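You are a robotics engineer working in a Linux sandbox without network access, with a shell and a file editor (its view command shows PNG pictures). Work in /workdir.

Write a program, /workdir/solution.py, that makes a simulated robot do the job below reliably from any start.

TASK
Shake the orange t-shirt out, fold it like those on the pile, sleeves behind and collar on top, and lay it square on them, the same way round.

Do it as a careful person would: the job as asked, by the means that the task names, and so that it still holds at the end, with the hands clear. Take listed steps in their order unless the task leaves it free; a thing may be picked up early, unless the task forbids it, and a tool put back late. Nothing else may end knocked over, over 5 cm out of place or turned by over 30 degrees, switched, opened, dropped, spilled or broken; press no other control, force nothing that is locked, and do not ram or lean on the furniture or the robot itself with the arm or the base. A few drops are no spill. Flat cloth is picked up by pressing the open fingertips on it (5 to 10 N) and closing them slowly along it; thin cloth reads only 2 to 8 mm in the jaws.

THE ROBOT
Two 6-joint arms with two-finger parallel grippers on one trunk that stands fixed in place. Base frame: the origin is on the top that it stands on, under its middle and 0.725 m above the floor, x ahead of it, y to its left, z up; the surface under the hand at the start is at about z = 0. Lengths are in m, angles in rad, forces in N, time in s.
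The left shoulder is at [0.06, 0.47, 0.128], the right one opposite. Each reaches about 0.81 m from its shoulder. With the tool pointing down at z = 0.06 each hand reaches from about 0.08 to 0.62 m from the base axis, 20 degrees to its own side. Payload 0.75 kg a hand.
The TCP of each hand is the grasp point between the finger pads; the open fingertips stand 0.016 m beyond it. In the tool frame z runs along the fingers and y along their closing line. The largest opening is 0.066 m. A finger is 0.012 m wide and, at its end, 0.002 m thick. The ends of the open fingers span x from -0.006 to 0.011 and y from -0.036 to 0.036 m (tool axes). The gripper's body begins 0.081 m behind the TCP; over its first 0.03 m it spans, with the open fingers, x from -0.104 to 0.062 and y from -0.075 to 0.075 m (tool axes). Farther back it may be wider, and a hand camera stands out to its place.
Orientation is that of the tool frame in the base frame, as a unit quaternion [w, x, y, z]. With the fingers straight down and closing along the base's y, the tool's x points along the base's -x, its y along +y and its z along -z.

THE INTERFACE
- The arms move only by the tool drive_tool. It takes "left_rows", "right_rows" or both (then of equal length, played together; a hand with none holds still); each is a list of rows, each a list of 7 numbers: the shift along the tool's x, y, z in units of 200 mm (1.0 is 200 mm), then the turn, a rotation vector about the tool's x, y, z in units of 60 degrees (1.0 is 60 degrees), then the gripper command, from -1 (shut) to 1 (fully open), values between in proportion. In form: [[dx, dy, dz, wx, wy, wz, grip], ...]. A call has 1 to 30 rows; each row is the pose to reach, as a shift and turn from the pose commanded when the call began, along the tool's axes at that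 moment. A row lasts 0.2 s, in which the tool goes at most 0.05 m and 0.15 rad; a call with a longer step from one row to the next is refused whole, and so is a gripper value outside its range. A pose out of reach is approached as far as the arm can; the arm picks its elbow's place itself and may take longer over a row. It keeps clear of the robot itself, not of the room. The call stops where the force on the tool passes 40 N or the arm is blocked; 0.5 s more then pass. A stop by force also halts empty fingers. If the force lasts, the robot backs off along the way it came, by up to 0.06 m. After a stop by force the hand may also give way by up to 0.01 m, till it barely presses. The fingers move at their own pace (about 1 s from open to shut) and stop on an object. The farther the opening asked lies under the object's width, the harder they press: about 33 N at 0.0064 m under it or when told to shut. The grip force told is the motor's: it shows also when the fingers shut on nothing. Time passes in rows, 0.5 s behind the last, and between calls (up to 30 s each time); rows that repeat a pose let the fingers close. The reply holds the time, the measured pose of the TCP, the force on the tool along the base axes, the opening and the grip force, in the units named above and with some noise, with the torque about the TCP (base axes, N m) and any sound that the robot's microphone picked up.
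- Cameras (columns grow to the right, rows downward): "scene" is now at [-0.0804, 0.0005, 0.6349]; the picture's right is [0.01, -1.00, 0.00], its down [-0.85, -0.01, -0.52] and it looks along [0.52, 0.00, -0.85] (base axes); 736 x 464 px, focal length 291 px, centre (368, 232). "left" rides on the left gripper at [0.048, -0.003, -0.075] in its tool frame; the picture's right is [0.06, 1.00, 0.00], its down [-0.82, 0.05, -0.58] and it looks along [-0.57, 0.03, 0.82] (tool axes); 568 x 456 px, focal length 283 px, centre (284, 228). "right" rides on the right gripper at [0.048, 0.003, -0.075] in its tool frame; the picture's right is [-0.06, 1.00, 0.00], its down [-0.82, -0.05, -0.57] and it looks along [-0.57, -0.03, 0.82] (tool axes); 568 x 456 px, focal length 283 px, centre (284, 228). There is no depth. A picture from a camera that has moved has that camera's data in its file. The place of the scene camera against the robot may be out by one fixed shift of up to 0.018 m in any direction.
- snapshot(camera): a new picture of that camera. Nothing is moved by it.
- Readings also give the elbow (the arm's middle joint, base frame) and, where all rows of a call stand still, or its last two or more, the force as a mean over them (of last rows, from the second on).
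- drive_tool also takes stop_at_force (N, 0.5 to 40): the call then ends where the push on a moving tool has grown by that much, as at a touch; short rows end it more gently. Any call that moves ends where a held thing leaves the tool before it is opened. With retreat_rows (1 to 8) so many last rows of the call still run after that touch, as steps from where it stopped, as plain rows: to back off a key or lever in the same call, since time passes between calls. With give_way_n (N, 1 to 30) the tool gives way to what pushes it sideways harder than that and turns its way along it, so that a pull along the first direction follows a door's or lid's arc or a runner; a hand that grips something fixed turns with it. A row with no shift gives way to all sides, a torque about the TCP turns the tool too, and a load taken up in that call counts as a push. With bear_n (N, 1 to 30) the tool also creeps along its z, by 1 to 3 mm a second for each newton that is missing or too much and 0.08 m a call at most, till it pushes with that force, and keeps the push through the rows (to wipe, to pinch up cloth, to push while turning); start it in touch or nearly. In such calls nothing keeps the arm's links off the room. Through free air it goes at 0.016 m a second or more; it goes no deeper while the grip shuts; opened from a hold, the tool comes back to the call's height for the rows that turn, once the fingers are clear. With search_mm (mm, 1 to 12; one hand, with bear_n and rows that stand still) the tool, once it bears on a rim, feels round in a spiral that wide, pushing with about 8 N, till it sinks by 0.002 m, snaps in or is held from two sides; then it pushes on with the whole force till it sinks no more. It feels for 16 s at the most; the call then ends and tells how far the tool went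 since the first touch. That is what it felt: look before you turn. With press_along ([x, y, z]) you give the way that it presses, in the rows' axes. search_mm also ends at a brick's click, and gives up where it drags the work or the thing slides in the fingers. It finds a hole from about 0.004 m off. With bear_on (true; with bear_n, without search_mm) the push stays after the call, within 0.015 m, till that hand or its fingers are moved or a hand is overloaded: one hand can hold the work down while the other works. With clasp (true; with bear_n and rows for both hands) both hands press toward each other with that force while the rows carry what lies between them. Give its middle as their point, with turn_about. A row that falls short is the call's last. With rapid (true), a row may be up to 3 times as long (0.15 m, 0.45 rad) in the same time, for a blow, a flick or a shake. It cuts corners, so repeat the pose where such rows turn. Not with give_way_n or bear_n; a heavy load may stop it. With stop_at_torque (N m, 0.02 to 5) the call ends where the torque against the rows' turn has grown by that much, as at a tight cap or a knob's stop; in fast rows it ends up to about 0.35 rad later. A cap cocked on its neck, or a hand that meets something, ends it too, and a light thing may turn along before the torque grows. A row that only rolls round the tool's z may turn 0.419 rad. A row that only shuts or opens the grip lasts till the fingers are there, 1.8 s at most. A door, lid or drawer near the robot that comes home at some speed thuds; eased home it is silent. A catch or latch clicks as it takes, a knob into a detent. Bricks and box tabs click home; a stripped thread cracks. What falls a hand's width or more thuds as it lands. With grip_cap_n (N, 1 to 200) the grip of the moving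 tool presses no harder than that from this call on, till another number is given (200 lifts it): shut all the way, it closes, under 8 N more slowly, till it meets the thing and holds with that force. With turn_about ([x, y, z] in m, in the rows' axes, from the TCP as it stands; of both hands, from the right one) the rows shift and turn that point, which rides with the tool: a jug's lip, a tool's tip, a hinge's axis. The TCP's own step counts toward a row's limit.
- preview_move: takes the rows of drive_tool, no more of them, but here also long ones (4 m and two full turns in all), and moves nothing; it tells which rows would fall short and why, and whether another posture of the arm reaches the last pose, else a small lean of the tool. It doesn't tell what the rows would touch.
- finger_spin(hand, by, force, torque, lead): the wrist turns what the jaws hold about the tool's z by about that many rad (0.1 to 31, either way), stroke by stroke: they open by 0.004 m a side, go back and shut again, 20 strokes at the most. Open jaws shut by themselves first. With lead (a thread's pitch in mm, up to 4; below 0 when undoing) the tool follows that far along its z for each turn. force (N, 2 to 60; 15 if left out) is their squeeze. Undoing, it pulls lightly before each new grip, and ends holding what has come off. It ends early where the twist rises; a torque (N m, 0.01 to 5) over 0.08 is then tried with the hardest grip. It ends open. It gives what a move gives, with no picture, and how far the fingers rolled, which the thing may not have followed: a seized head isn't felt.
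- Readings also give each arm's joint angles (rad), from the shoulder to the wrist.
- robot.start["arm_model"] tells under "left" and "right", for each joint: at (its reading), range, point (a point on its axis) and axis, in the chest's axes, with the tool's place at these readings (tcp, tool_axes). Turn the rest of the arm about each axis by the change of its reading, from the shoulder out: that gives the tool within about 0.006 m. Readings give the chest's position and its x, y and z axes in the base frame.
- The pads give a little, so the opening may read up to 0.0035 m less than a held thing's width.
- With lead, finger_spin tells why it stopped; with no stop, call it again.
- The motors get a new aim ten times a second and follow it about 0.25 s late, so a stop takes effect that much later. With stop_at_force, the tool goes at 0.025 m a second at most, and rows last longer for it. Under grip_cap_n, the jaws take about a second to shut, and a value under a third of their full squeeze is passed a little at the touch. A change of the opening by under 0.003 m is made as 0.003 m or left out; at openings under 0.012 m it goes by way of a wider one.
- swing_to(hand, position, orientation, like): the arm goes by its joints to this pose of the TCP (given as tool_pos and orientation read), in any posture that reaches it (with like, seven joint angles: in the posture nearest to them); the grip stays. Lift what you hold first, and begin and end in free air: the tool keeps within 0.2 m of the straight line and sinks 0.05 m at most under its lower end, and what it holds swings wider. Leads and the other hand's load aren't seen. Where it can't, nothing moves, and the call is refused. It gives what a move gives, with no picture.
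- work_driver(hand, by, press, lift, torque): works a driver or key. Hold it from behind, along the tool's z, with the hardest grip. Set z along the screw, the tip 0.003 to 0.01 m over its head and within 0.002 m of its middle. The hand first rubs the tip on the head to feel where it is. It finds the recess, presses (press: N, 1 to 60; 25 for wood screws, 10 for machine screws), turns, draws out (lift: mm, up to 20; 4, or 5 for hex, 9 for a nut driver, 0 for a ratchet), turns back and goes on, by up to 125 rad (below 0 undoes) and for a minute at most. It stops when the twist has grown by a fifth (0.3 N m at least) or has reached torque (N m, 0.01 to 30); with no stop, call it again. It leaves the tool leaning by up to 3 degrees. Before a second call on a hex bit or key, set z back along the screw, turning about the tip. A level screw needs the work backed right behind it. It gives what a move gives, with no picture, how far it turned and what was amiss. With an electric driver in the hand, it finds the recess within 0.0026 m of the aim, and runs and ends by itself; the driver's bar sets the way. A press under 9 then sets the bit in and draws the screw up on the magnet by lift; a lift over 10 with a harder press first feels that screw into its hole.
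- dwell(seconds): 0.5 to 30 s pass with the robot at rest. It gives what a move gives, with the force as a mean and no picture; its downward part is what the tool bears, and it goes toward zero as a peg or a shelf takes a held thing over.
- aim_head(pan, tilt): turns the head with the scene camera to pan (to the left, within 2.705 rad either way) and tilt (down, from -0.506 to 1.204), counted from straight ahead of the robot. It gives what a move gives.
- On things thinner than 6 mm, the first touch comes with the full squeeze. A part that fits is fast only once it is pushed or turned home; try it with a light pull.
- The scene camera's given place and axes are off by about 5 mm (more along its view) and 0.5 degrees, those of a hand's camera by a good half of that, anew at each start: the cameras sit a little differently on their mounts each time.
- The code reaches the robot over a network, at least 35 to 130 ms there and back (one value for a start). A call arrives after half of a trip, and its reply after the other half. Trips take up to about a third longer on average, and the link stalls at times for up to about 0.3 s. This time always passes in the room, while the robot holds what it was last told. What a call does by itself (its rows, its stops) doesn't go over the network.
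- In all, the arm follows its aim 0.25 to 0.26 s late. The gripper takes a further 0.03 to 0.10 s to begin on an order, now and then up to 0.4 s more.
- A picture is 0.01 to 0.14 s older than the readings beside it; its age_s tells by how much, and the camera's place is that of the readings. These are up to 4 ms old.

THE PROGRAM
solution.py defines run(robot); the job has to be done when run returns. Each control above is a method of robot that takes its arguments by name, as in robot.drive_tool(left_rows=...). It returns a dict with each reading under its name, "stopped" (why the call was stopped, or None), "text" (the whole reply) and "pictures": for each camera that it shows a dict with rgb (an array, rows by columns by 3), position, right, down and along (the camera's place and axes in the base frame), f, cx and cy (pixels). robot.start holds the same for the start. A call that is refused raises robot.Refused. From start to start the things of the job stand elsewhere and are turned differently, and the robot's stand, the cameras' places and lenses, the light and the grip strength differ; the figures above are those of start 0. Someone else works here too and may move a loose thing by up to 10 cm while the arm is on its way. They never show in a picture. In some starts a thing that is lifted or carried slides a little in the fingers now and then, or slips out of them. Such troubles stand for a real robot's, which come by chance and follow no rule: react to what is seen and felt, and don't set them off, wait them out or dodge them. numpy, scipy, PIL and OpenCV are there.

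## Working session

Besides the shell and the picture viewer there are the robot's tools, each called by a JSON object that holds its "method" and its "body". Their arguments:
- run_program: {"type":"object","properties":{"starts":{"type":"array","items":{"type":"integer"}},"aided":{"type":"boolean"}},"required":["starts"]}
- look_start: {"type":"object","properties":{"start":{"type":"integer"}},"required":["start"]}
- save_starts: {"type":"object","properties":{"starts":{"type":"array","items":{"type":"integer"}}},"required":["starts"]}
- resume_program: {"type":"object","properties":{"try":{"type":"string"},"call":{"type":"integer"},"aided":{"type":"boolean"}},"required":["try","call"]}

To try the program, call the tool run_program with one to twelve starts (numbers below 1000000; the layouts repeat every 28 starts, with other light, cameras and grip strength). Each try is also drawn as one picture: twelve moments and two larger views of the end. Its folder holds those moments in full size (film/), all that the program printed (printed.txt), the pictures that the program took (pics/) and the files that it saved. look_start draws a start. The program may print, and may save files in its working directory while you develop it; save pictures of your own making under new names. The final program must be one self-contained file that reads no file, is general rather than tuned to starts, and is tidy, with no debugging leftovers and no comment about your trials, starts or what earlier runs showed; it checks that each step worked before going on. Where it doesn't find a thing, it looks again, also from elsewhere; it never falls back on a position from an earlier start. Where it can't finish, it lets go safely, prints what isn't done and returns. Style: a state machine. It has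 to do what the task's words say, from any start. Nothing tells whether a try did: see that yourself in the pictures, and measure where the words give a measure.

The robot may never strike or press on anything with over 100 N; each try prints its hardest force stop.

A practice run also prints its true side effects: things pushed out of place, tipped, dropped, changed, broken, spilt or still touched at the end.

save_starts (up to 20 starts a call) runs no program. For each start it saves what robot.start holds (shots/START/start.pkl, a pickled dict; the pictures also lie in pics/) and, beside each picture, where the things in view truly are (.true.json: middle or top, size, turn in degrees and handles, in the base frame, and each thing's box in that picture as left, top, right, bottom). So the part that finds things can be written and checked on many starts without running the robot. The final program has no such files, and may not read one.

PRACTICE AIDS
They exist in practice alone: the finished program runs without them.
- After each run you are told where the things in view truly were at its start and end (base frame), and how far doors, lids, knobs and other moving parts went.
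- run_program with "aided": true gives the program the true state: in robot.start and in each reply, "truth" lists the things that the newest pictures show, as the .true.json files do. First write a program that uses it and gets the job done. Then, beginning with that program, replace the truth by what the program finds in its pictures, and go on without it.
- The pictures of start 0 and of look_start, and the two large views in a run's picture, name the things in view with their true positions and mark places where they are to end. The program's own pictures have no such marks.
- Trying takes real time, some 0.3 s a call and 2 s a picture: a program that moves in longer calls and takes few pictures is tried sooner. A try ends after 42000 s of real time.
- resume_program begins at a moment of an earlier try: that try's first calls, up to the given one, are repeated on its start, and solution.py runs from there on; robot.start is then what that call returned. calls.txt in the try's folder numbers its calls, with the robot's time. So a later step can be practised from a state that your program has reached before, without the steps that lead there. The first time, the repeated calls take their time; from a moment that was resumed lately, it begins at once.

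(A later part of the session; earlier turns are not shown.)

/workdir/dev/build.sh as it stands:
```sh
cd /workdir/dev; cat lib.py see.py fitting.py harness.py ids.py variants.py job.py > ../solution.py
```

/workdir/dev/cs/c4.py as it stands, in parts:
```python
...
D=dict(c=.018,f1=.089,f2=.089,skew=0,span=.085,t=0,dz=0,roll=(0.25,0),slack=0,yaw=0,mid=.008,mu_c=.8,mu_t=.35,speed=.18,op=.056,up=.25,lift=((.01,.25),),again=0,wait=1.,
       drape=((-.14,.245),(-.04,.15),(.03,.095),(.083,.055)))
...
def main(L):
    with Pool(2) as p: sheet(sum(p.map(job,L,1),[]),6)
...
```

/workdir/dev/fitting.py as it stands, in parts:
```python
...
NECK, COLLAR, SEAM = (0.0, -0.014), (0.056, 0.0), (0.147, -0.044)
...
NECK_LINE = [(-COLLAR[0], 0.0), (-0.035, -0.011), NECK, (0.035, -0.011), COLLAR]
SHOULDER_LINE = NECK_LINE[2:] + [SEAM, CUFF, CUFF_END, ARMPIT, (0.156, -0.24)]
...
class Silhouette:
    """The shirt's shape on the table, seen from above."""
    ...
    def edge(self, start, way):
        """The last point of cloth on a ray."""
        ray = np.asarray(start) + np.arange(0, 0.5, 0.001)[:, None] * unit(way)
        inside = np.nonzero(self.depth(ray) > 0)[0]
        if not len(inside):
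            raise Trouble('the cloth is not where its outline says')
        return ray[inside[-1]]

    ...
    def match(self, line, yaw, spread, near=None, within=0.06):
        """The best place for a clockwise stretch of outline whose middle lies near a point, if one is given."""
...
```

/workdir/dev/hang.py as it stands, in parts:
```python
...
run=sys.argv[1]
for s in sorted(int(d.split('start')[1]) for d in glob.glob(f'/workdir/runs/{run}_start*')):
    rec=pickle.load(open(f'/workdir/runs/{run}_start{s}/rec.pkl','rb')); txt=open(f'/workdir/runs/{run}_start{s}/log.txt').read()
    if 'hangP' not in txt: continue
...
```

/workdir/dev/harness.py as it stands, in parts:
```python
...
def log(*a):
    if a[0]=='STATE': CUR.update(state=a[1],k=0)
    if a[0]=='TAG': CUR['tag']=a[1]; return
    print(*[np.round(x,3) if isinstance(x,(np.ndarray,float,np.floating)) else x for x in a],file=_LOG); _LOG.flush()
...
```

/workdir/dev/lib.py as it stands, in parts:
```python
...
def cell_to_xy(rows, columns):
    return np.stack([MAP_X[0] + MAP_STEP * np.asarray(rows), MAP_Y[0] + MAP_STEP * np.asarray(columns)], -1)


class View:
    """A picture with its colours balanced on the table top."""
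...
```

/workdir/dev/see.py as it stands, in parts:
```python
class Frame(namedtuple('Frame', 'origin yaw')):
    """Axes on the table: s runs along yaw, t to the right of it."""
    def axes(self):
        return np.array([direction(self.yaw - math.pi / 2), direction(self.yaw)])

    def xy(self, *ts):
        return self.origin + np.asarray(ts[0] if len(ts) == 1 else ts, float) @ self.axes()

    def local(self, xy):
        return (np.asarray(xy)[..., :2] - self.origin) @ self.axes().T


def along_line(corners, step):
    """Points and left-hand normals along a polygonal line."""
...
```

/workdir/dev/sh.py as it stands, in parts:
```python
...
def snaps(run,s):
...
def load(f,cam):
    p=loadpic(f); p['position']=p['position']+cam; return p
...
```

View /workdir/dev/o.png

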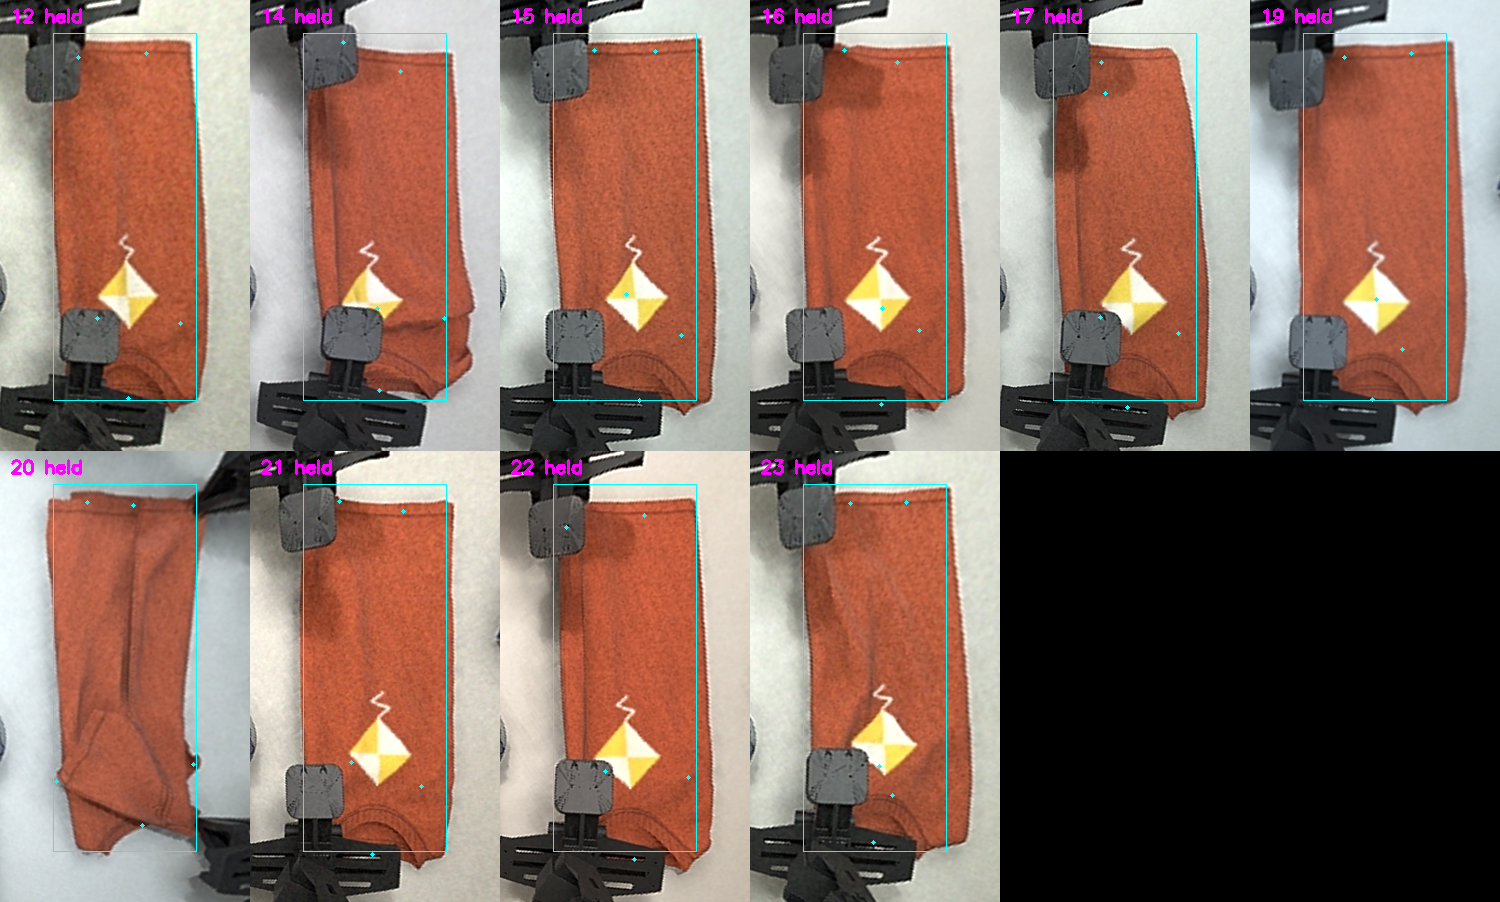

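```bash
cd /workdir/dev/cs; cat cloth.py | sed -n 1,155p
```

```text
"""Small explicit cloth model (one sheet stands for both faces of the shirt)."""
import os
os.environ.setdefault('OMP_NUM_THREADS','1'); os.environ.setdefault('OPENBLAS_NUM_THREADS','1')
import numpy as np, cv2, scipy.sparse as sp, copy, math
from scipy.spatial import Delaunay, cKDTree
HALF=[(0,-.014),(.035,-.011),(.056,0),(.147,-.044),(.258,-.113),(.202,-.19),(.158,-.179),(.153,-.424)]
OUT=np.array(HALF+[(-t,s) for t,s in HALF[:0:-1]])
def mesh(h):
    B=[]
    for a,b in zip(OUT,np.roll(OUT,-1,0)):
        n=max(1,round(np.linalg.norm(b-a)/h)); B+=[a+(b-a)*i/n for i in range(n)]
    C=(OUT*1000).astype('f4'); d=lambda p:cv2.pointPolygonTest(C,(float(p[0]*1000),float(p[1]*1000)),True)/1000
    I=[(t+(j%2)*h/2,s) for j,s in enumerate(np.arange(-.424,0,h*.866)) for t in np.arange(-24,25)*h]
    I=[p for p in I if d(p)>.55*h]; U=np.array(B+I); nb=len(B)
    for it in range(6):
        T=Delaunay(U).simplices; T=T[[d(c)>1e-3 for c in U[T].mean(1)]]
        E=np.unique(np.sort(np.vstack([T[:,[0,1]],T[:,[1,2]],T[:,[2,0]]]),1),axis=0)
        A=sp.coo_matrix((np.ones(len(E)),E.T),(len(U),)*2); A=(A+A.T).tocsr()
        if it<5: U[nb:]=(A@U/np.asarray(A.sum(1)))[nb:]
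    e1,e2=U[T[:,1]]-U[T[:,0]],U[T[:,2]]-U[T[:,0]]; ar=(e1[:,0]*e2[:,1]-e1[:,1]*e2[:,0])/2
    T[ar<0]=T[ar<0][:,::-1]
    return U,T,E,abs(ar),nb
def dot(a,b): return np.einsum('ij,ij->i',a,b)
class Cloth:
    def __init__(s,h=0.0135,c=0.014,mu_t=0.35,mu_c=0.8,mu_p=0.8,k=120.,kc=8.,thick=0.003):
        s.h,s.mu_t,s.mu_c,s.mu_p,s.k,s.kc,s.thick=h,mu_t,mu_c,mu_p,k,kc,thick
        s.U,s.T,s.E,s.ar,s.nb=mesh(h); U,T,E=s.U,s.T,s.E; n=s.n=len(U); rho=0.3
        m=np.zeros(n); np.add.at(m,T.ravel(),np.repeat(s.ar,3)*rho/3); s.m=np.maximum(m,.7*np.median(m))[:,None]
        s.D=sp.csr_matrix((np.tile([1.,-1.],len(E)),(np.repeat(np.arange(len(E)),2),E.ravel())),(len(E),n)); s.Dt=s.D.T.tocsr()
        s.L0=np.linalg.norm(s.D@U,axis=1); s.Lap=(s.Dt@s.D).tocsr()
        opp={}
        for t,(a,b,c_) in enumerate(T):
            for i,j,o in((a,b,c_),(b,c_,a),(c_,a,b)): opp.setdefault((min(i,j),max(i,j)),[]).append((o,t))
        cot=lambda a,b:(a@b)/abs(a[0]*b[1]-a[1]*b[0]); r,cc,v=[],[],[]; q=0
        for (i,j),o in opp.items():
            if len(o)<2: continue
            (a,ta),(b,tb)=o; e0=U[j]-U[i]
            c1,c2,c3,c4=cot(e0,U[a]-U[i]),cot(e0,U[b]-U[i]),cot(-e0,U[a]-U[j]),cot(-e0,U[b]-U[j])
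            K=np.array([c3+c4,c1+c2,-c1-c3,-c2-c4])*math.sqrt(1/(s.ar[ta]+s.ar[tb]))
            r+=[q]*4; cc+=[i,j,a,b]; v+=list(K); q+=1
        K=sp.csr_matrix((v,(r,cc)),(q,n)); s.Kb=(rho*9.81*c**3*(K.T@K)).tocsr()
        s.dt=min(4e-4,1.45/math.sqrt(6*k/s.m.min())); s.x=np.c_[U,np.full(n,.002)]; s.v=np.zeros((n,3)); s.t=0
        s.keys=np.zeros(0,int); s.side=np.zeros(0); s.ft=np.zeros((0,3)); s.fe=np.zeros((n,3)); s.pile=None; s.hands={}; s.Uc=U[T].mean(1)
    def copy(s): return copy.deepcopy(s)
    def detect(s):
        x,T=s.x,s.T; P=x[T]; R=cKDTree(x).sparse_distance_matrix(cKDTree(P.mean(1)),s.h*.9,output_type='ndarray')
        i,t=R['i'],R['j']; d=s.U[i]-s.Uc[t]; k=dot(d,d)>(1.7*s.h)**2; i,t=i[k],t[k]
        e1,e2=P[:,1]-P[:,0],P[:,2]-P[:,0]; N=np.cross(e1,e2); a2=dot(N,N)[:,None]+1e-16; g1=np.cross(e2,N)/a2; g2=np.cross(N,e1)/a2; N/=np.sqrt(a2)
        d=x[i]-P[t,0]; b1,b2,g=dot(d,g1[t]),dot(d,g2[t]),dot(d,N[t])
        k=(b1>-.12)&(b2>-.12)&(b1+b2<1.12)&(abs(g)<s.thick+.004); i,t,b1,b2,g=i[k],t[k],b1[k],b2[k],g[k]
        keys=i*len(T)+t; o=np.argsort(keys); keys,i,t,b1,b2,g=keys[o],i[o],t[o],b1[o],b2[o],g[o]
        side=np.sign(g); ft=np.zeros((len(i),3))
        if len(s.keys) and len(keys):
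            j=np.minimum(np.searchsorted(s.keys,keys),len(s.keys)-1); old=s.keys[j]==keys; side[old]=s.side[j[old]]; ft[old]=s.ft[j[old]]
        s.keys,s.side,s.ft=keys,side,ft; s.N=N[t]*side[:,None]
        s.J=sp.csr_matrix((np.c_[np.ones(len(i)),b1+b2-1,-b1,-b2].ravel(),np.c_[i,T[t]].ravel(),np.arange(len(i)+1)*4),(len(i),s.n)); s.Jt=s.J.T.tocsr()
        s.en=np.tile([0,0,1.],(s.n,1)); s.eo=np.full(s.n,.0015); s.emu=np.full(s.n,s.mu_t)
        if s.pile is not None:
            (cx,cy),yaw=s.pile; M=np.array([[math.sin(yaw),-math.cos(yaw),0],[math.cos(yaw),math.sin(yaw),0],[0,0,1]])
            l=(x-(cx,cy,0))@M.T; r=.012; e=l-np.clip(l,(-.0945+r,-.1145+r,-1),(.0945-r,.1145-r,.042-r)); de=np.linalg.norm(e,axis=1)+1e-9
            k=de-r<x[:,2]; nn=(e/de[:,None])@M; s.en[k]=nn[k]; s.eo[k]=(dot(nn,x)-(de-r)+.0015)[k]; s.emu[k]=s.mu_p
    def step(s,pins):
        x,v,dt=s.x,s.v,s.dt; e=s.D@x; l=np.sqrt(dot(e,e)); d=l-s.L0
        f=-(s.Dt@(e*(np.where(d>0,s.k,s.kc)*d/l)[:,None]))-s.Kb@x-s.Lap@v*.002
        def contact(gap,n,rv,ft,mu,kn):
            vn=dot(rv,n); fn=np.maximum(kn*gap-.006*vn*(gap>0),0); ft=ft-(kn*dt)*rv; ft-=n*dot(ft,n)[:,None]
            ft*=np.minimum(1,mu*fn/(np.sqrt(dot(ft,ft))+1e-12))[:,None]; return n*fn[:,None]+ft,ft
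        if len(s.keys):
            F,s.ft=contact(s.thick-dot(s.J@x,s.N),s.N,s.J@v,s.ft,s.mu_c,6.); f+=s.Jt@F
        F,s.fe=contact(s.eo-dot(x,s.en),s.en,v,s.fe,s.emu,25.); f+=F
        if pins is not None:
            P,Pt,tg=pins; f+=Pt@(60*(tg-P@x))
        v+=dt*(f/s.m-2.0*v); v[:,2]-=9.81*dt; x+=dt*v; s.t+=dt
    def bary(s,uv):
        A=s.U[s.T]; M=np.stack([A[:,1]-A[:,0],A[:,2]-A[:,0]],2); b=np.linalg.solve(M,(np.array(uv)-A[:,0])[...,None])[...,0]; b=np.c_[1-b.sum(1),b]
        t=np.argmax(b.min(1)); return (t,b[t]) if b[t].min()>-.02 else None
    def pos(s,uv): t,b=s.bary(uv); return b@s.x[s.T[t]]
    def layers(s,xy):
        """material points above xy, top first"""
        A=s.x[s.T][...,:2]; M=np.stack([A[:,1]-A[:,0],A[:,2]-A[:,0]],2)+1e-12*np.eye(2); b=np.linalg.solve(M,(np.array(xy)-A[:,0])[...,None])[...,0]; b=np.c_[1-b.sum(1),b]
        return sorted([(b[t]@s.x[s.T[t],2],b[t]@s.U[s.T[t]]) for t in np.nonzero(b.min(1)>=0)[0]],key=lambda q:-q[0])
    def grab(s,name,items):
        """items: (material point, offset in the hand's frame (across, along, up))"""
        items=[(s.bary(u),o) for u,o in items]; items=[q for q in items if q[0] is not None]
        P=sp.csr_matrix((np.ravel([q[0][1] for q in items]),np.ravel([s.T[q[0][0]] for q in items]),np.arange(len(items)+1)*3),(len(items),s.n))
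        s.hands[name]=dict(P=P,off=np.array([q[1] for q in items]),tg=P@s.x)
    def go(s,T,**aims):
        """aims: hand -> (x,y,z,yaw)"""
        N=max(1,int(T/s.dt/20)); H=list(s.hands); pins=None
        if H:
            P=sp.vstack([s.hands[h]['P'] for h in H]).tocsr(); Pt=P.T.tocsr(); a=np.vstack([s.hands[h]['tg'] for h in H])
            for h,q in aims.items():
                y=q[3]; r=q[4] if len(q)>4 else 0; s.hands[h]['tg']=np.array(q[:3])+s.hands[h]['off']@np.array([[math.cos(r),0,math.sin(r)],[0,1,0],[-math.sin(r),0,math.cos(r)]])@np.array([[math.sin(y),-math.cos(y),0],[math.cos(y),math.sin(y),0],[0,0,1]]); s.hands[h]['at']=np.array(q)
            b=np.vstack([s.hands[h]['tg'] for h in H])
        for k in range(N):
            s.detect()
            for i in range(20): s.step((P,Pt,a+(b-a)*((k*20+i+1)/(N*20))) if H else None)
    def path(s,speed,*steps):
        for q in steps: s.go(max(.1,max(np.linalg.norm(np.array(p[:3])-s.hands[h]['at'][:3]) for h,p in q.items())/speed),**q)
    def pinch(s,spots,opening=.056,deep=9,T=.6,wide=(0,)):
        """spots: hand -> (x,y,yaw of the closing line)"""
        aims={}
        for h,(px,py,yaw) in spots.items():
            w=np.array([math.cos(yaw),math.sin(yaw)]); items=[]; p=np.array([px,py])
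            for e in wide:
              p=np.array([px+e*w[1],py-e*w[0]]); A,B=s.layers(p-w*opening/2),s.layers(p+w*opening/2); pairs=[]
              for _,a in A:
                m=[b for _,b in B if np.linalg.norm(a-b)<opening*1.35]
                if m: pairs.append((a,m[0]))
              pairs=pairs[:deep]; n=len(pairs)
              for i,(a,b) in enumerate(pairs):
                j=n-1-i; g=.002+s.thick*j
                items+=[(a,(e,-g,.002+s.thick*j)),(b,(e,g,.002+s.thick*j))]+[((a+b)/2,(e,0,opening/2-.002+s.thick*j*.7))]*(len(wide)==1)
              if len(wide)>1 and e==wide[0]: items+=[((a+b)/2,(e,0,opening/2-.002+s.thick*(n-1-i)*.7)) for i,(a,b) in enumerate(pairs)]
            s.grab(h,items); aims[h]=(px,py,0.0,yaw); s.caught=getattr(s,'caught',[])+[n]
        s.go(T,**aims)
    def release(s,T=.8): s.hands={}; s.go(T)
    def strip(s,f1=.093,f2=.093,skew=0.0,origin=(0,0),yaw=math.pi/2):
        """face-up strip, hem along yaw from the collar at origin; flap 1 (left of yaw) lies above flap 2"""
        t,u=s.U.T; x=t.copy(); r=.0055; z=np.full(s.n,.002+2*r)
        for sg,f,zf in((-1,f1,.0055),(1,f2,.002)):
            a=sg*t-(f+skew*(u+.21)-r*1.3); rr=(.002+2*r-zf)/2; th=np.clip(a/rr,0,math.pi); k=a>0
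            x[k]=(t-sg*a+sg*(rr*np.sin(th)-np.maximum(a-math.pi*rr,0)))[k]; z[k]=(zf+rr*(1+np.cos(th)))[k]
        s.x=np.c_[np.array(origin)+np.outer(x,[math.sin(yaw),-math.cos(yaw)])-np.outer(u,[math.cos(yaw),math.sin(yaw)]),z]; s.go(.7)
    def draw(s,centre=(0,0),size=.5,view='top',px=380,text=''):
        M={'top':np.eye(3),'side':np.array([[0,1,0],[0,0,1],[1,0,0.]]),'back':np.array([[1,0,0],[0,0,1],[0,-1,0.]])}[view]
        im=np.full((px,px,3),225,'u1'); c=np.r_[centre[:2],0 if view=='top' else size/2-.02]
        def pr(X): q=(X-c)@M.T; return (np.stack([.5+q[...,0]/size,.5-q[...,1]/size],-1)*px*16).astype('i4'),q[...,2]
        if s.pile is not None:
            (cx,cy),yaw=s.pile; A=np.array([[math.sin(yaw),-math.cos(yaw),0],[math.cos(yaw),math.sin(yaw),0],[0,0,1]])
            box=np.array([(a*.0945,b*.1145,z) for z in(.042,0) for a,b in((1,1),(1,-1),(-1,-1),(-1,1))])@A+(cx,cy,0); cv2.fillConvexPoly(im,cv2.convexHull(pr(box)[0]),(130,130,20),shift=4)
        q,d=pr(s.x); P=s.x[s.T]; N=np.cross(P[:,1]-P[:,0],P[:,2]-P[:,0]); N/=np.linalg.norm(N,axis=1,keepdims=True)+1e-12; N=N@M.T
        edge=np.zeros(s.n,bool); edge[:s.nb]=1
        for t in np.argsort(d[s.T].mean(1)):
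            sh=.45+.55*abs(N[t]@(.35,.35,.87)); col=np.array((50,100,240) if N[t,2]<0 else (120,60,200))*sh
            if abs(s.Uc[t,0])<.05 and s.Uc[t,1]>-.045: col=col*.6
            cv2.fillConvexPoly(im,q[s.T[t]],col.tolist(),shift=4); b=s.T[t][edge[s.T[t]]]
            if len(b)==2: cv2.line(im,tuple(q[b[0]].tolist()),tuple(q[b[1]].tolist()),(0,0,0),1,shift=4)
        if s.pile is not None and view=='top': cv2.polylines(im,[pr(box[:4])[0]],True,(255,255,0),1,shift=4)
        for i,l in enumerate(text.split('\n')): cv2.putText(im,l,(4,14+15*i),0,.45,(0,0,0),1)
        return im
    def measure(s,centre,yaw=math.pi/2):
        """widths at the collar end, middle and fold end, length, top"""
        l=(s.x[:,:2]-centre)@np.array([[math.sin(yaw),-math.cos(yaw)],[math.cos(yaw),math.sin(yaw)]]).T; lo,hi=l[:,1].min(),l[:,1].max(); out=[]
        for a,b in((0,.33),(.33,.67),(.67,1.001)):
            k=(l[:,1]>=lo+a*(hi-lo))&(l[:,1]<lo+b*(hi-lo)); out.append((round(1e3*l[k,0].min()),round(1e3*l[k,0].max())))
        return f'{out}\ns {lo*1e3:.0f}..{hi*1e3:.0f} top {s.x[:,2].max()*1e3:.0f}'
def pair(span,t,s_,z,yaw=math.pi/2,dz=0,roll=(0,0)):
    a=np.array([math.sin(yaw),-math.cos(yaw)])*span/2
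    return dict(l=(t-a[0],s_-a[1],z-dz,yaw,roll[0]),r=(t+a[0],s_+a[1],z+dz,yaw,roll[1]))
def spots(span,t,s_,yaw=math.pi/2): return {h:(q[0],q[1],yaw) for h,q in pair(span,t,s_,0,yaw).items()}
def sheet(ims,cols,name='/workdir/dev/o.png'):
    ims=list(ims)
    while len(ims)%cols: ims.append(ims[0]*0+255)
    cv2.imwrite(name,np.vstack([np.hstack(ims[i:i+cols]) for i in range(0,len(ims),cols)]))
```

```bash
cd /workdir/dev/cs; cat > c5.py <<'E'
from c4 import *
import c4
c4.D.update(f1=.083,f2=.083,span=.078,roll=(0.05,0.05),lift=((.01,.28),),drape=((-.13,.28),(-.125,.245),(-.04,.15),(.03,.095),(.088,.055)))
main([{},dict(roll=(.15,-.15)),dict(roll=(.3,-.3)),dict(span=.09),dict(span=.09,roll=(.15,-.15)),dict(span=.09,roll=(.3,-.3)),
 dict(slack=-.005),dict(span=.09,slack=.006,roll=(.2,-.2)),
 dict(drape=((-.1,.28),(-.1,.255),(-.075,.21),(-.02,.145),(.04,.09),(.088,.055))),
 dict(drape=((-.16,.28),(-.16,.23),(-.06,.15),(.03,.095),(.088,.055))),
 dict(drape=((-.16,.28),(-.16,.2),(-.08,.11),(.03,.07),(.088,.055))),
 dict(drape=((-.13,.28),(-.125,.245),(-.04,.2),(.04,.135),(.088,.055)))])
E
time python3 c5.py
```

```text
{} [2, 2] [(-85, 93), (-79, 87), (-81, 81)] s -104..118 top 77 neck,hem [[0, -88], [-25, -78], [22, -74]]
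{'roll': (0.15, -0.15)} [2, 2] [(-86, 82), (-82, 85), (-80, 83)] s -102..117 top 78 neck,hem [[-8, -86], [-21, -77], [15, -75]]
{'span': 0.09} [2, 2] [(-88, 92), (-82, 83), (-81, 81)] s -103..117 top 79 neck,hem [[-1, -88], [-26, -75], [32, -78]]
{'roll': (0.3, -0.3)} [2, 2] [(-83, 89), (-78, 89), (-80, 84)] s -103..115 top 79 neck,hem [[-2, -90], [-7, -75], [18, -78]]
{'span': 0.09, 'roll': (0.15, -0.15)} [2, 2] [(-85, 89), (-81, 84), (-80, 83)] s -102..118 top 81 neck,hem [[-3, -86], [-23, -78], [22, -74]]
{'span': 0.09, 'roll': (0.3, -0.3)} [2, 2] [(-86, 86), (-83, 86), (-80, 84)] s -101..116 top 77 neck,hem [[-4, -83], [-23, -58], [22, -71]]
{'span': 0.09, 'slack': 0.006, 'roll': (0.2, -0.2)} [2, 2] [(-79, 93), (-76, 89), (-79, 84)] s -104..116 top 77 neck,hem [[3, -87], [-18, -77], [21, -66]]
{'slack': -0.005} [2, 2] [(-89, 90), (-84, 82), (-81, 83)] s -103..118 top 79 neck,hem [[-1, -86], [-37, -78], [31, -76]]
{'drape': ((-0.1, 0.28), (-0.1, 0.255), (-0.075, 0.21), (-0.02, 0.145), (0.04, 0.09), (0.088, 0.055))} [2, 2] [(-88, 89), (-84, 84), (-82, 82)] s -102..117 top 81 neck,hem [[-5, -88], [-27, -75], [37, -72]]
{'drape': ((-0.16, 0.28), (-0.16, 0.23), (-0.06, 0.15), (0.03, 0.095), (0.088, 0.055))} [2, 2] [(-89, 88), (-85, 85), (-81, 82)] s -103..118 top 77 neck,hem [[0, -88], [-33, -77], [38, -79]]
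{'drape': ((-0.16, 0.28), (-0.16, 0.2), (-0.08, 0.11), (0.03, 0.07), (0.088, 0.055))} [2, 2] [(-87, 90), (-83, 84), (-81, 82)] s -101..119 top 77 neck,hem [[-2, -86], [-29, -78], [30, -77]]
{'drape': ((-0.13, 0.28), (-0.125, 0.245), (-0.04, 0.2), (0.04, 0.135), (0.088, 0.055))} [2, 2] [(-80, 95), (-79, 90), (-81, 80)] s -101..128 top 77 neck,hem [[2, -84], [-24, -65], [32, -62]]
real	1m6.128s
user	2m9.495s
sys	0m0.671s
```

View /workdir/dev/o.png

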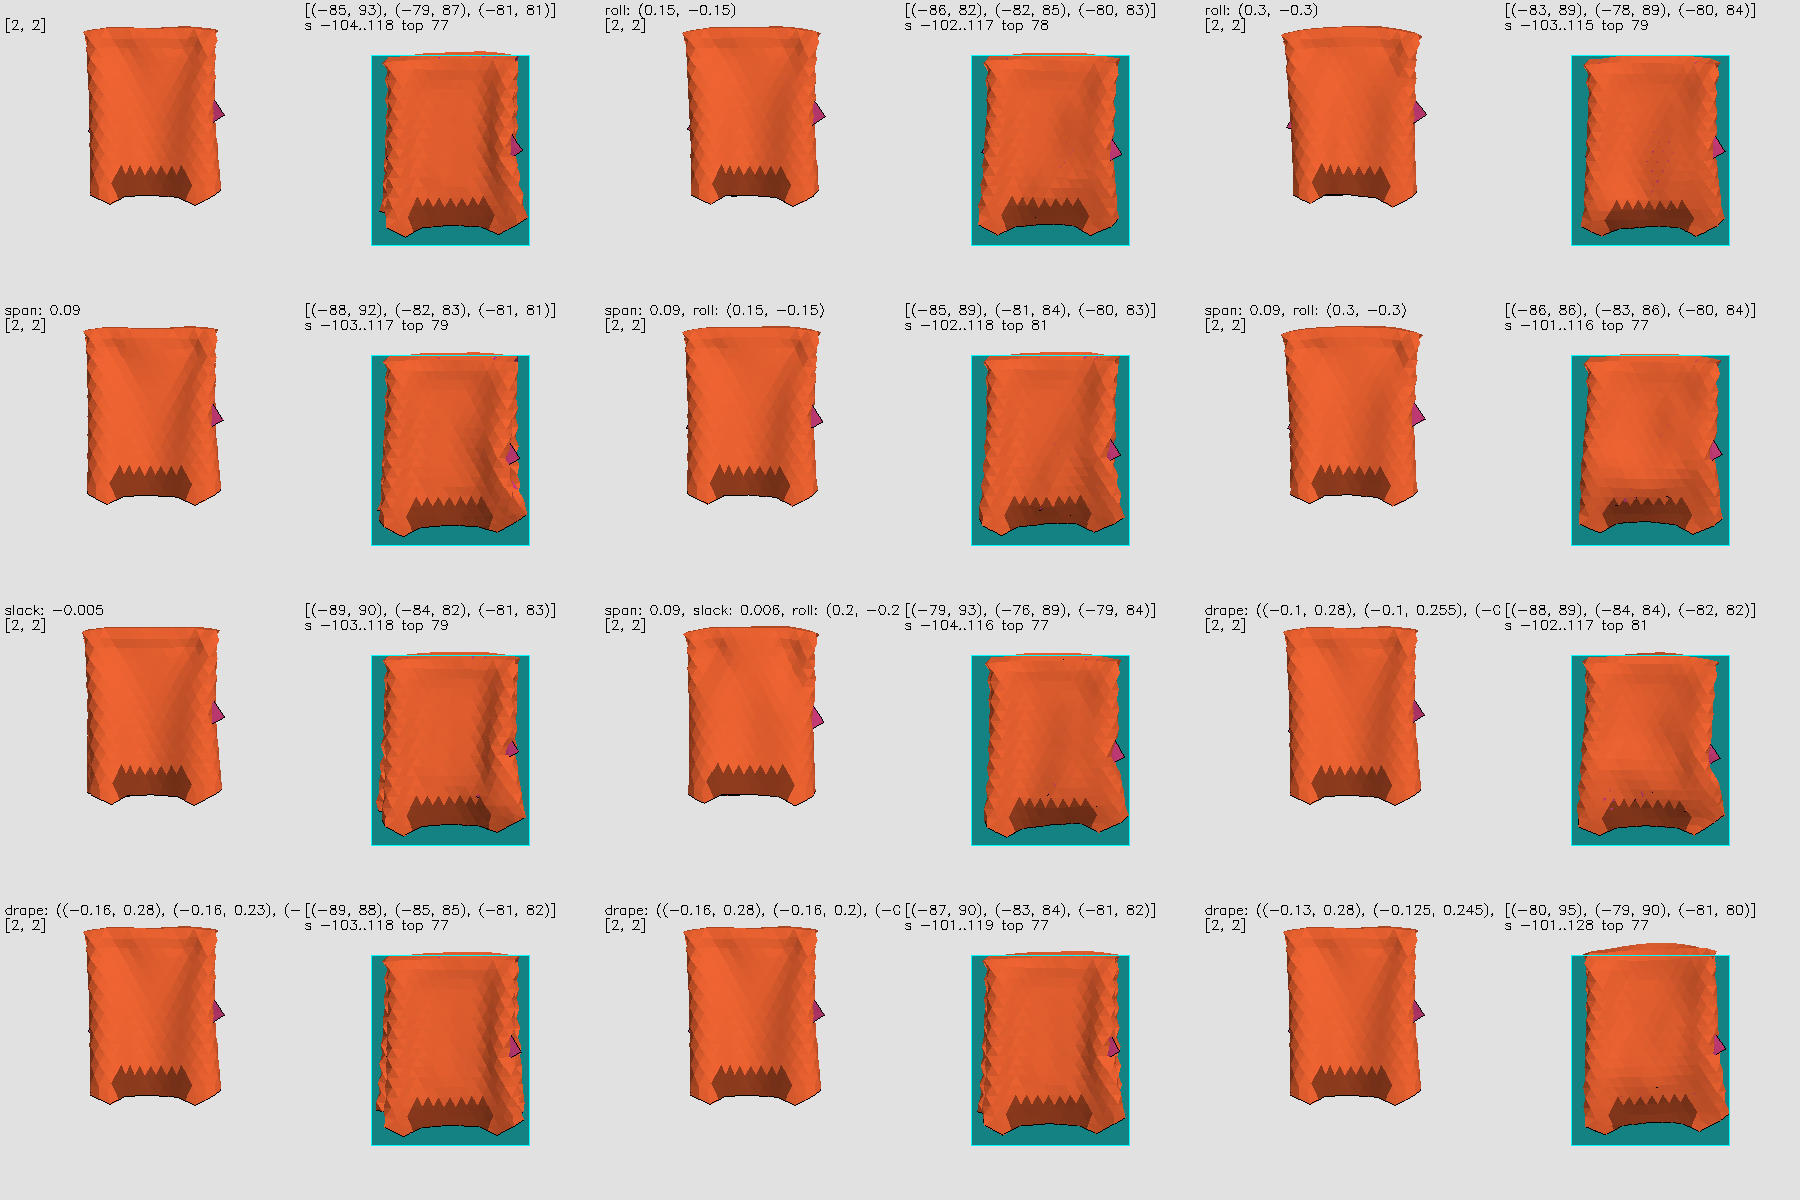

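```bash
cd /workdir/dev; cat > m1.py <<'E'
import sys; from sh import *
for f in('lib.py','see.py','fitting.py'): exec(open('/workdir/dev/'+f).read())
run=sys.argv[1]; F=Frame(np.array([.218,-.018]),math.radians(62))
for s in sorted(int(d.split('start')[1]) for d in glob.glob(f'/workdir/runs/{run}_start*')):
    L,cam=snaps(run,s); txt=open(f'/workdir/runs/{run}_start{s}/log.txt').read()
    for t,f,T in L:
        if not re.fullmatch(sys.argv[2],t): continue
        sh=Silhouette(View(load(f,cam))); st=np.arange(-.18,.181,.045)
        def e(s_,k):
            try: return round(1e3*F.local(sh.edge(F.xy(0,s_),k*F.axes()[0]))[0])
            except Trouble: return 0
        hole=cell_to_xy(*np.nonzero(sh.mask>sh.plain))
        o=[x for x in (T or []) if 'orange' in x['name']]
        print(s,t,re.findall(r"turnz': ([\d.]+)",txt),'far',[e(k,1) for k in st],'near',[e(k,-1) for k in st],'print',len(hole),(F.local(hole).mean(0)*1e3).round() if len(hole) else '', 'ends',(np.percentile(F.local(sh.points)[:,1],[.3,99.7])*1e3).round())
E
python3 m1.py 018 'held|take_strip'; python3 m1.py 017 take_strip; grep -hE "SHOULDER|HEM " ../runs/018_start*/log.txt
```

```text
12 held ['0.192'] far [96, 100, 101, 98, 96, 93, 91, 86, 81] near [-27, -5, -77, -80, -82, -85, -86, -85, -53] print 0  ends [-219.  214.]
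12 take_strip ['0.192'] far [95, 100, 101, 99, 96, 93, 90, 85, 81] near [-78, -81, -83, -85, -87, -90, -92, -93, -90] print 772 [  5. -87.] ends [-221.  213.]
14 held ['0.192'] far [114, 114, 118, 108, 103, 101, 100, 99, 95] near [-13, 0, -65, -70, -73, -76, -78, -79, -20] print 0  ends [-206.  201.]
14 take_strip ['0.192'] far [111, 114, 118, 108, 103, 101, 100, 99, 95] near [-72, -76, -78, -81, -83, -85, -88, -93, -94] print 821 [ -5. -89.] ends [-219.  211.]
15 held ['0.196'] far [106, 110, 110, 108, 105, 102, 101, 98, 96] near [-37, -23, -75, -79, -83, -86, -88, -88, -42] print 816 [ 16. -91.] ends [-222.  214.]
15 take_strip ['0.196'] far [107, 110, 110, 109, 106, 104, 101, 98, 96] near [-72, -76, -77, -80, -84, -87, -89, -91, -89] print 792 [ 17. -90.] ends [-225.  213.]
16 held ['0.192'] far [108, 110, 108, 106, 102, 99, 96, 93, 93] near [-40, -36, -80, -82, -84, -86, -87, -86, -60] print 901 [  6. -90.] ends [-222.  207.]
16 take_strip ['0.192'] far [108, 110, 109, 106, 103, 100, 97, 94, 93] near [-82, -85, -86, -87, -89, -90, -90, -91, -92] print 893 [  7. -90.] ends [-225.  209.]
17 held ['0.196'] far [100, 101, 101, 99, 93, 89, 84, 78, 68] near [-23, -3, -75, -78, -81, -83, -82, -79, -40] print 0  ends [-228.  206.]
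17 take_strip ['0.196'] far [101, 101, 102, 99, 96, 91, 85, 78, 68] near [-74, -82, -82, -86, -89, -91, -92, -95, -97] print 918 [ 14. -95.] ends [-231.  201.]
19 held ['0.196'] far [106, 110, 110, 108, 107, 104, 102, 99, 97] near [-42, -31, -87, -88, -89, -89, -89, -84, -58] print 900 [  4. -95.] ends [-221.  210.]
19 take_strip ['0.196'] far [106, 111, 111, 109, 108, 106, 102, 99, 97] near [-92, -91, -88, -89, -89, -90, -91, -93, -88] print 891 [  5. -95.] ends [-224.  209.]
20 held ['0.192'] far [92, 76, 76, 71, 74, 79, 84, 90, 98] near [-62, -74, -74, -76, -79, -82, -85, -89, -90] print 0  ends [-212.  211.]
20 take_strip ['0.192'] far [94, 76, 76, 71, 74, 80, 84, 88, 95] near [-63, -76, -75, -78, -80, -84, -85, -89, -91] print 0  ends [-212.  211.]
21 held ['0.196'] far [90, 96, 96, 95, 96, 96, 94, 94, 95] near [-49, -37, -84, -86, -88, -88, -87, -86, -45] print 850 [  8. -95.] ends [-226.  202.]
21 take_strip ['0.196'] far [90, 95, 96, 95, 96, 96, 94, 94, 95] near [-89, -88, -88, -89, -89, -88, -88, -88, -89] print 842 [  7. -94.] ends [-228.  207.]
22 held ['0.192'] far [106, 107, 105, 102, 100, 97, 94, 91, 88] near [-31, -13, -69, -72, -75, -76, -76, -76, -47] print 0  ends [-232.  203.]
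22 take_strip ['0.192'] far [106, 107, 106, 102, 99, 96, 94, 91, 87] near [-72, -76, -79, -81, -84, -86, -88, -89, -87] print 849 [  6. -99.] ends [-234.  203.]
23 held ['0.196'] far [114, 118, 116, 114, 111, 107, 102, 98, 94] near [-21, -6, -74, -75, -74, -78, -82, -85, -47] print 0  ends [-211.  215.]
23 take_strip ['0.196'] far [115, 118, 117, 115, 112, 108, 103, 99, 95] near [-91, -89, -83, -77, -75, -78, -83, -87, -92] print 873 [ 13. -84.] ends [-216.  215.]
HEM 0.935 202.585 [0.298 0.293]
SHOULDER 0.976 214.657 [ 0.184 -0.14 ] True
HEM 0.935 201.806 [0.315 0.321]
SHOULDER 0.494 208.659 [ 0.172 -0.14 ] True
HEM 1.0 201.27 [0.295 0.291]
SHOULDER 0.952 220.088 [ 0.208 -0.15 ] True
HEM 1.0 202.87 [0.312 0.33 ]
SHOULDER 0.711 200.299 [ 0.15  -0.109] True
HEM 0.913 202.016 [0.325 0.33 ]
SHOULDER 0.614 199.826 [ 0.154 -0.103] True
HEM 0.957 199.89 [0.332 0.33 ]
SHOULDER 0.675 201.046 [ 0.147 -0.105] True
HEM 1.0 201.888 [0.301 0.314]
SHOULDER 0.783 211.37 [ 0.173 -0.12 ] True
HEM 1.0 200.173 [0.304 0.296]
SHOULDER 0.614 213.524 [ 0.186 -0.139] False
HEM 0.957 204.698 [0.311 0.32 ]
SHOULDER 0.819 209.902 [ 0.171 -0.123] True
HEM 0.957 193.38 [0.348 0.324]
SHOULDER 0.639 200.654 [ 0.16  -0.094] True
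HEM 0.891 212.674 [0.223 0.337]
SHOULDER 0.759 210.408 [ 0.174 -0.11 ] True
```

```bash
cd /workdir/dev; COLS=4 RES=0.0016 python3 sh.py 018 lay_by_diagonal
```

```text
(no output)
```

View /workdir/dev/o.png

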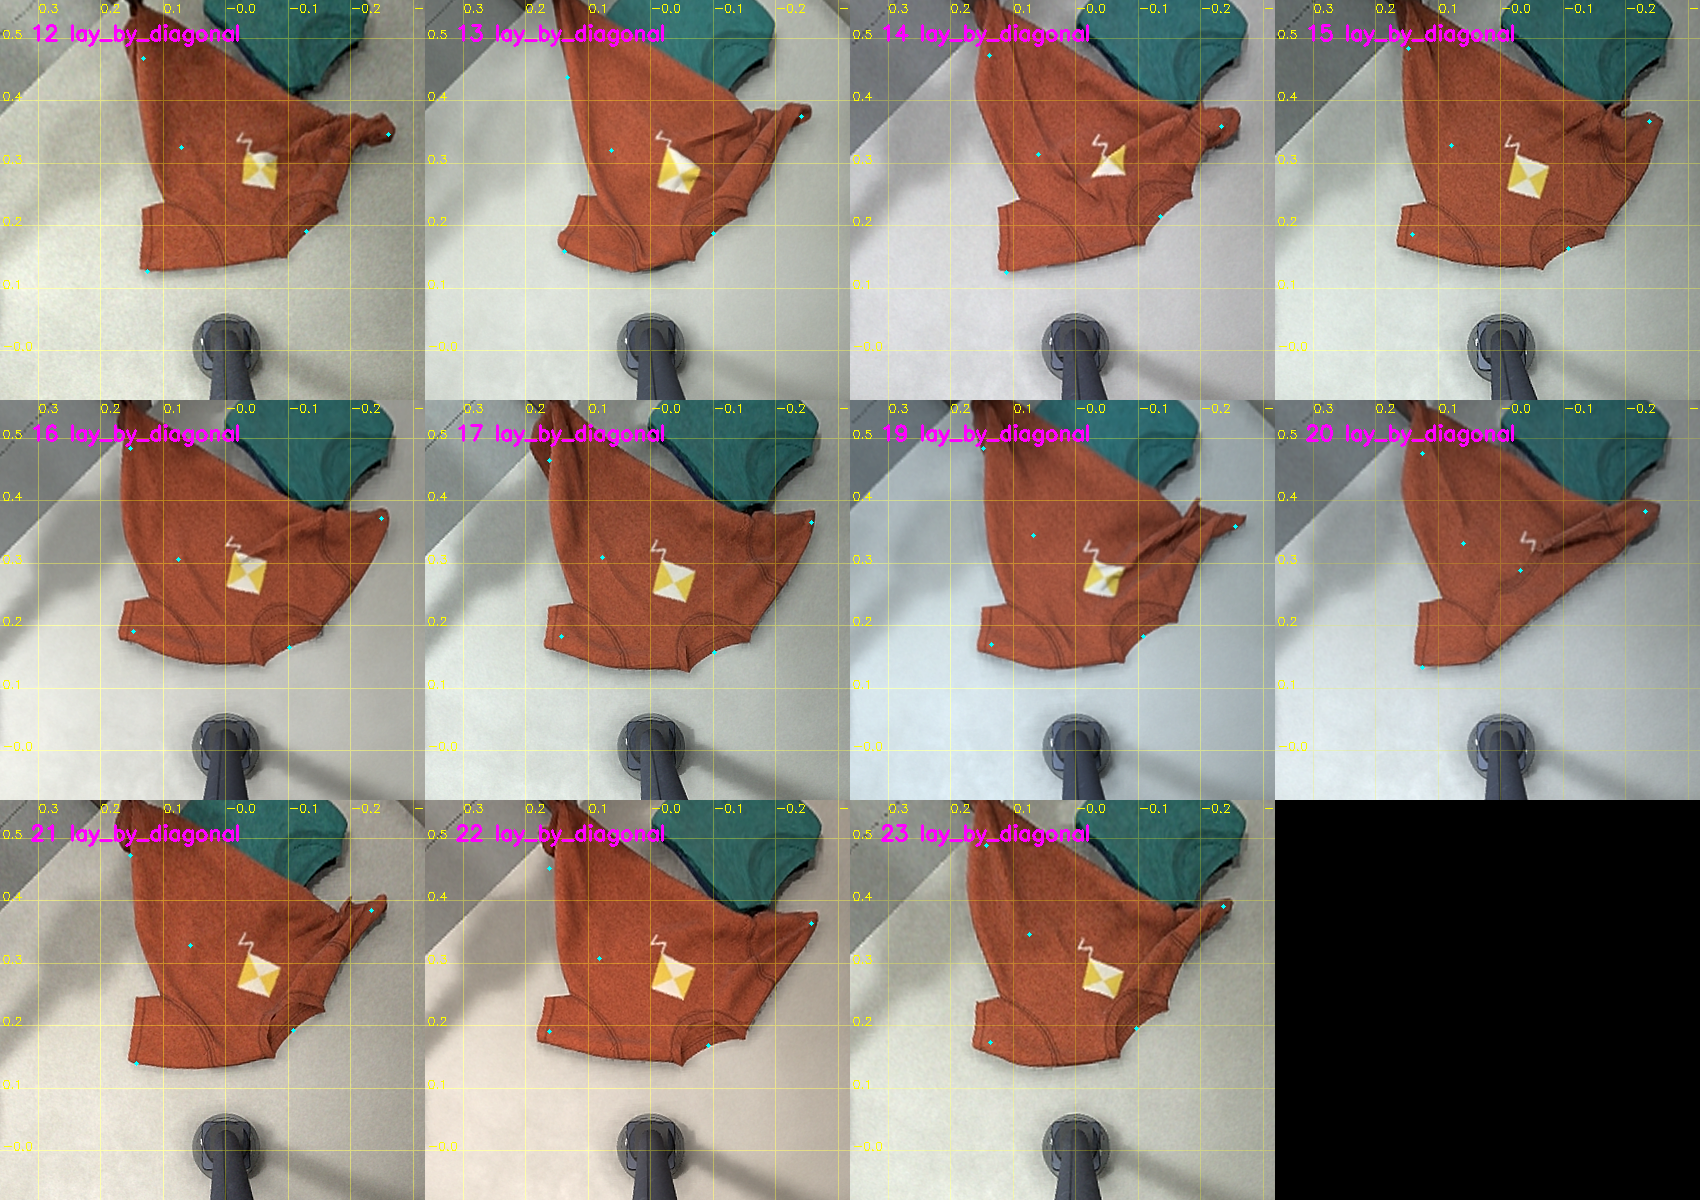

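```bash
cd /workdir/dev; cat > m2.py <<'E'
import sys; from sh import *
for f in('lib.py','see.py','fitting.py'): exec(open('/workdir/dev/'+f).read())
R=math.radians; ims=[]
T1=SHOULDER_LINE; T2=NECK_LINE+[SEAM,(0.19,-0.071)]; T3=[(-0.07,-0.007)]+NECK_LINE+[(0.125,-0.033)]
for run in sys.argv[1].split(','):
  for s in sorted(int(d.split('start')[1]) for d in glob.glob(f'/workdir/runs/{run}_start*')):
    try: L,cam=snaps(run,s)
    except Exception as e: continue
    for t,f,T in L:
        if not re.fullmatch('lay_by_diagonal.?',t): continue
        p=load(f,cam); sh=Silhouette(View(p)); o=[x for x in (T or []) if 'orange' in x['name']][0]; out=[]
        box=((.08,.36),(-.25,.2)); res=.0014; im=top(p,.004,*box,res,grid=False); im=np.clip(im*(215/np.percentile(im,85)),0,255).astype('u1')
        for line,near,col in((T1,None,(255,0,0)),(T2,(.165,-.06),(0,255,0)),(T3,(.17,-.09),(255,255,255))):
            m=sh.match(line,R(208),R(25),near=near,within=.07); out.append(f'q{m.quality:.2f} {math.degrees(m.frame.yaw):.0f} {(1e3*m.frame.local(o["neck"])).round().astype(int)}')
            for c in list(m.frame.xy(along_line(line,.012)[0])): cv2.circle(im,(int((box[1][1]-c[1])/res),int((box[0][1]-c[0])/res)),1,col,-1)
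        hole=cell_to_xy(*np.nonzero(sh.mask>sh.plain))
        print(run,s,*out,len(hole),(1e3*m.frame.local(hole).mean(0)).round() if len(hole) else '',sep=' | '); cv2.putText(im,f'{run} {s}',(5,20),0,.6,(255,0,255),2); ims.append(im)
while len(ims)%5: ims.append(ims[0]*0)
cv2.imwrite('o.png',np.vstack([np.hstack(ims[i:i+5]) for i in range(0,len(ims),5)]))
E
python3 m2.py 016,017,018
```

```text
016 | 0 | q0.80 212 [  5 -26] | q0.89 221 [ 12 -10] | q0.86 223 [10 -9] | 829 | [ -13. -114.]
016 | 1 | q0.70 197 [-1 -9] | q0.96 198 [ 9 -9] | q0.86 199 [ 8 -9] | 838 | [  30. -143.]
016 | 2 | q0.96 212 [  1 -12] | q0.96 215 [10 -8] | q0.89 217 [10 -7] | 825 | [  -5. -129.]
016 | 3 | q0.65 207 [ 0 -1] | q1.00 205 [ 3 -9] | q0.94 203 [ 2 -9] | 847 | [  15. -143.]
016 | 4 | q0.84 214 [  3 -13] | q0.98 216 [ 3 -9] | q0.89 216 [ 2 -9] | 779 | [   2. -116.]
016 | 5 | q0.93 211 [  3 -19] | q0.98 215 [  5 -11] | q0.89 216 [  3 -11] | 796 | [  -1. -123.]
016 | 6 | q0.60 203 [3 2] | q0.96 200 [11 -7] | q0.86 200 [ 9 -7] | 815 | [  32. -141.]
016 | 8 | q0.83 213 [  8 -21] | q0.98 218 [ 10 -12] | q0.89 219 [  8 -12] | 837 | [  -2. -110.]
016 | 9 | q0.77 208 [  4 -11] | q0.98 209 [  7 -10] | q0.89 210 [ 6 -9] | 837 | [  10. -124.]
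016 | 10 | q0.87 215 [  2 -25] | q0.98 222 [  7 -11] | q0.89 224 [  5 -11] | 339 | [   3. -118.]
016 | 11 | q0.92 209 [ 5 -9] | q0.98 209 [ 6 -9] | q0.89 209 [ 5 -9] | 864 | [   2. -128.]
017 | 0 | q0.92 210 [  2 -24] | q0.93 217 [  9 -11] | q0.89 219 [  7 -11] | 843 | [ -14. -118.]
017 | 1 | q0.75 194 [ 0 -4] | q1.00 192 [ 3 -9] | q0.94 191 [ 2 -9] | 0 | 
017 | 2 | q0.77 217 [  8 -30] | q0.89 227 [10 -9] | q0.89 228 [ 8 -8] | 774 | [ -13. -100.]
017 | 3 | q0.95 213 [ 8 -9] | q0.98 214 [ 7 -9] | q0.89 212 [ 7 -9] | 793 | [   5. -133.]
017 | 4 | q0.87 212 [  0 -21] | q0.98 217 [  2 -10] | q0.89 218 [ 0 -9] | 377 | [   3. -119.]
017 | 5 | q0.98 208 [ 0 -9] | q0.98 210 [  7 -10] | q0.89 209 [  7 -10] | 843 | [   8. -139.]
017 | 6 | q0.82 206 [ 2 -6] | q0.98 207 [ 8 -7] | q0.89 207 [ 8 -7] | 822 | [  10. -138.]
017 | 8 | q0.94 211 [  3 -13] | q0.98 213 [  6 -12] | q0.89 212 [  5 -12] | 603 | [   4. -134.]
017 | 9 | q0.98 209 [  3 -12] | q0.98 211 [  6 -10] | q0.89 212 [  5 -10] | 815 | [   5. -132.]
017 | 10 | q0.64 208 [  4 -73] | q0.89 232 [  8 -11] | q1.00 233 [  6 -11] | 507 | [ -8. -91.]
017 | 11 | q0.96 210 [ 2 -4] | q1.00 208 [ 3 -9] | q0.97 206 [ 3 -9] | 800 | [  12. -142.]
018 | 12 | q0.98 215 [  4 -11] | q0.96 216 [ 11 -10] | q0.86 217 [10 -9] | 765 | [  10. -139.]
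018 | 13 | q0.49 209 [ 27 -31] | q0.89 218 [ 10 -10] | q0.89 218 [ 8 -9] | 882 | [  -9. -127.]
018 | 14 | q0.95 220 [  7 -13] | q0.98 222 [  9 -10] | q0.89 222 [  8 -10] | 448 | [  10. -133.]
018 | 15 | q0.71 200 [ -4 -11] | q0.98 203 [  6 -10] | q0.89 203 [  6 -10] | 835 | [  22. -147.]
018 | 16 | q0.61 200 [ -4 -10] | q0.93 203 [ 8 -8] | q0.83 203 [ 7 -8] | 814 | [  27. -149.]
018 | 17 | q0.67 201 [-2 -9] | q0.98 204 [ 7 -8] | q0.89 203 [ 7 -8] | 829 | [  25. -145.]
018 | 19 | q0.78 211 [  4 -13] | q0.98 214 [  7 -10] | q0.89 214 [  6 -10] | 701 | [   8. -128.]
018 | 20 | q0.61 214 [  33 -143] | q0.76 219 [-47 -79] | q0.83 221 [-57 -76] | 44 | [ -97. -107.]
018 | 21 | q0.82 210 [  2 -24] | q0.96 218 [ 9 -9] | q0.89 220 [ 7 -9] | 813 | [  -7. -119.]
018 | 22 | q0.64 201 [-1 -7] | q0.98 201 [  8 -11] | q0.89 200 [  7 -11] | 845 | [  25. -140.]
018 | 23 | q0.76 210 [  1 -23] | q0.87 219 [ 10 -10] | q0.89 221 [  7 -10] | 728 | [  -6. -113.]
```

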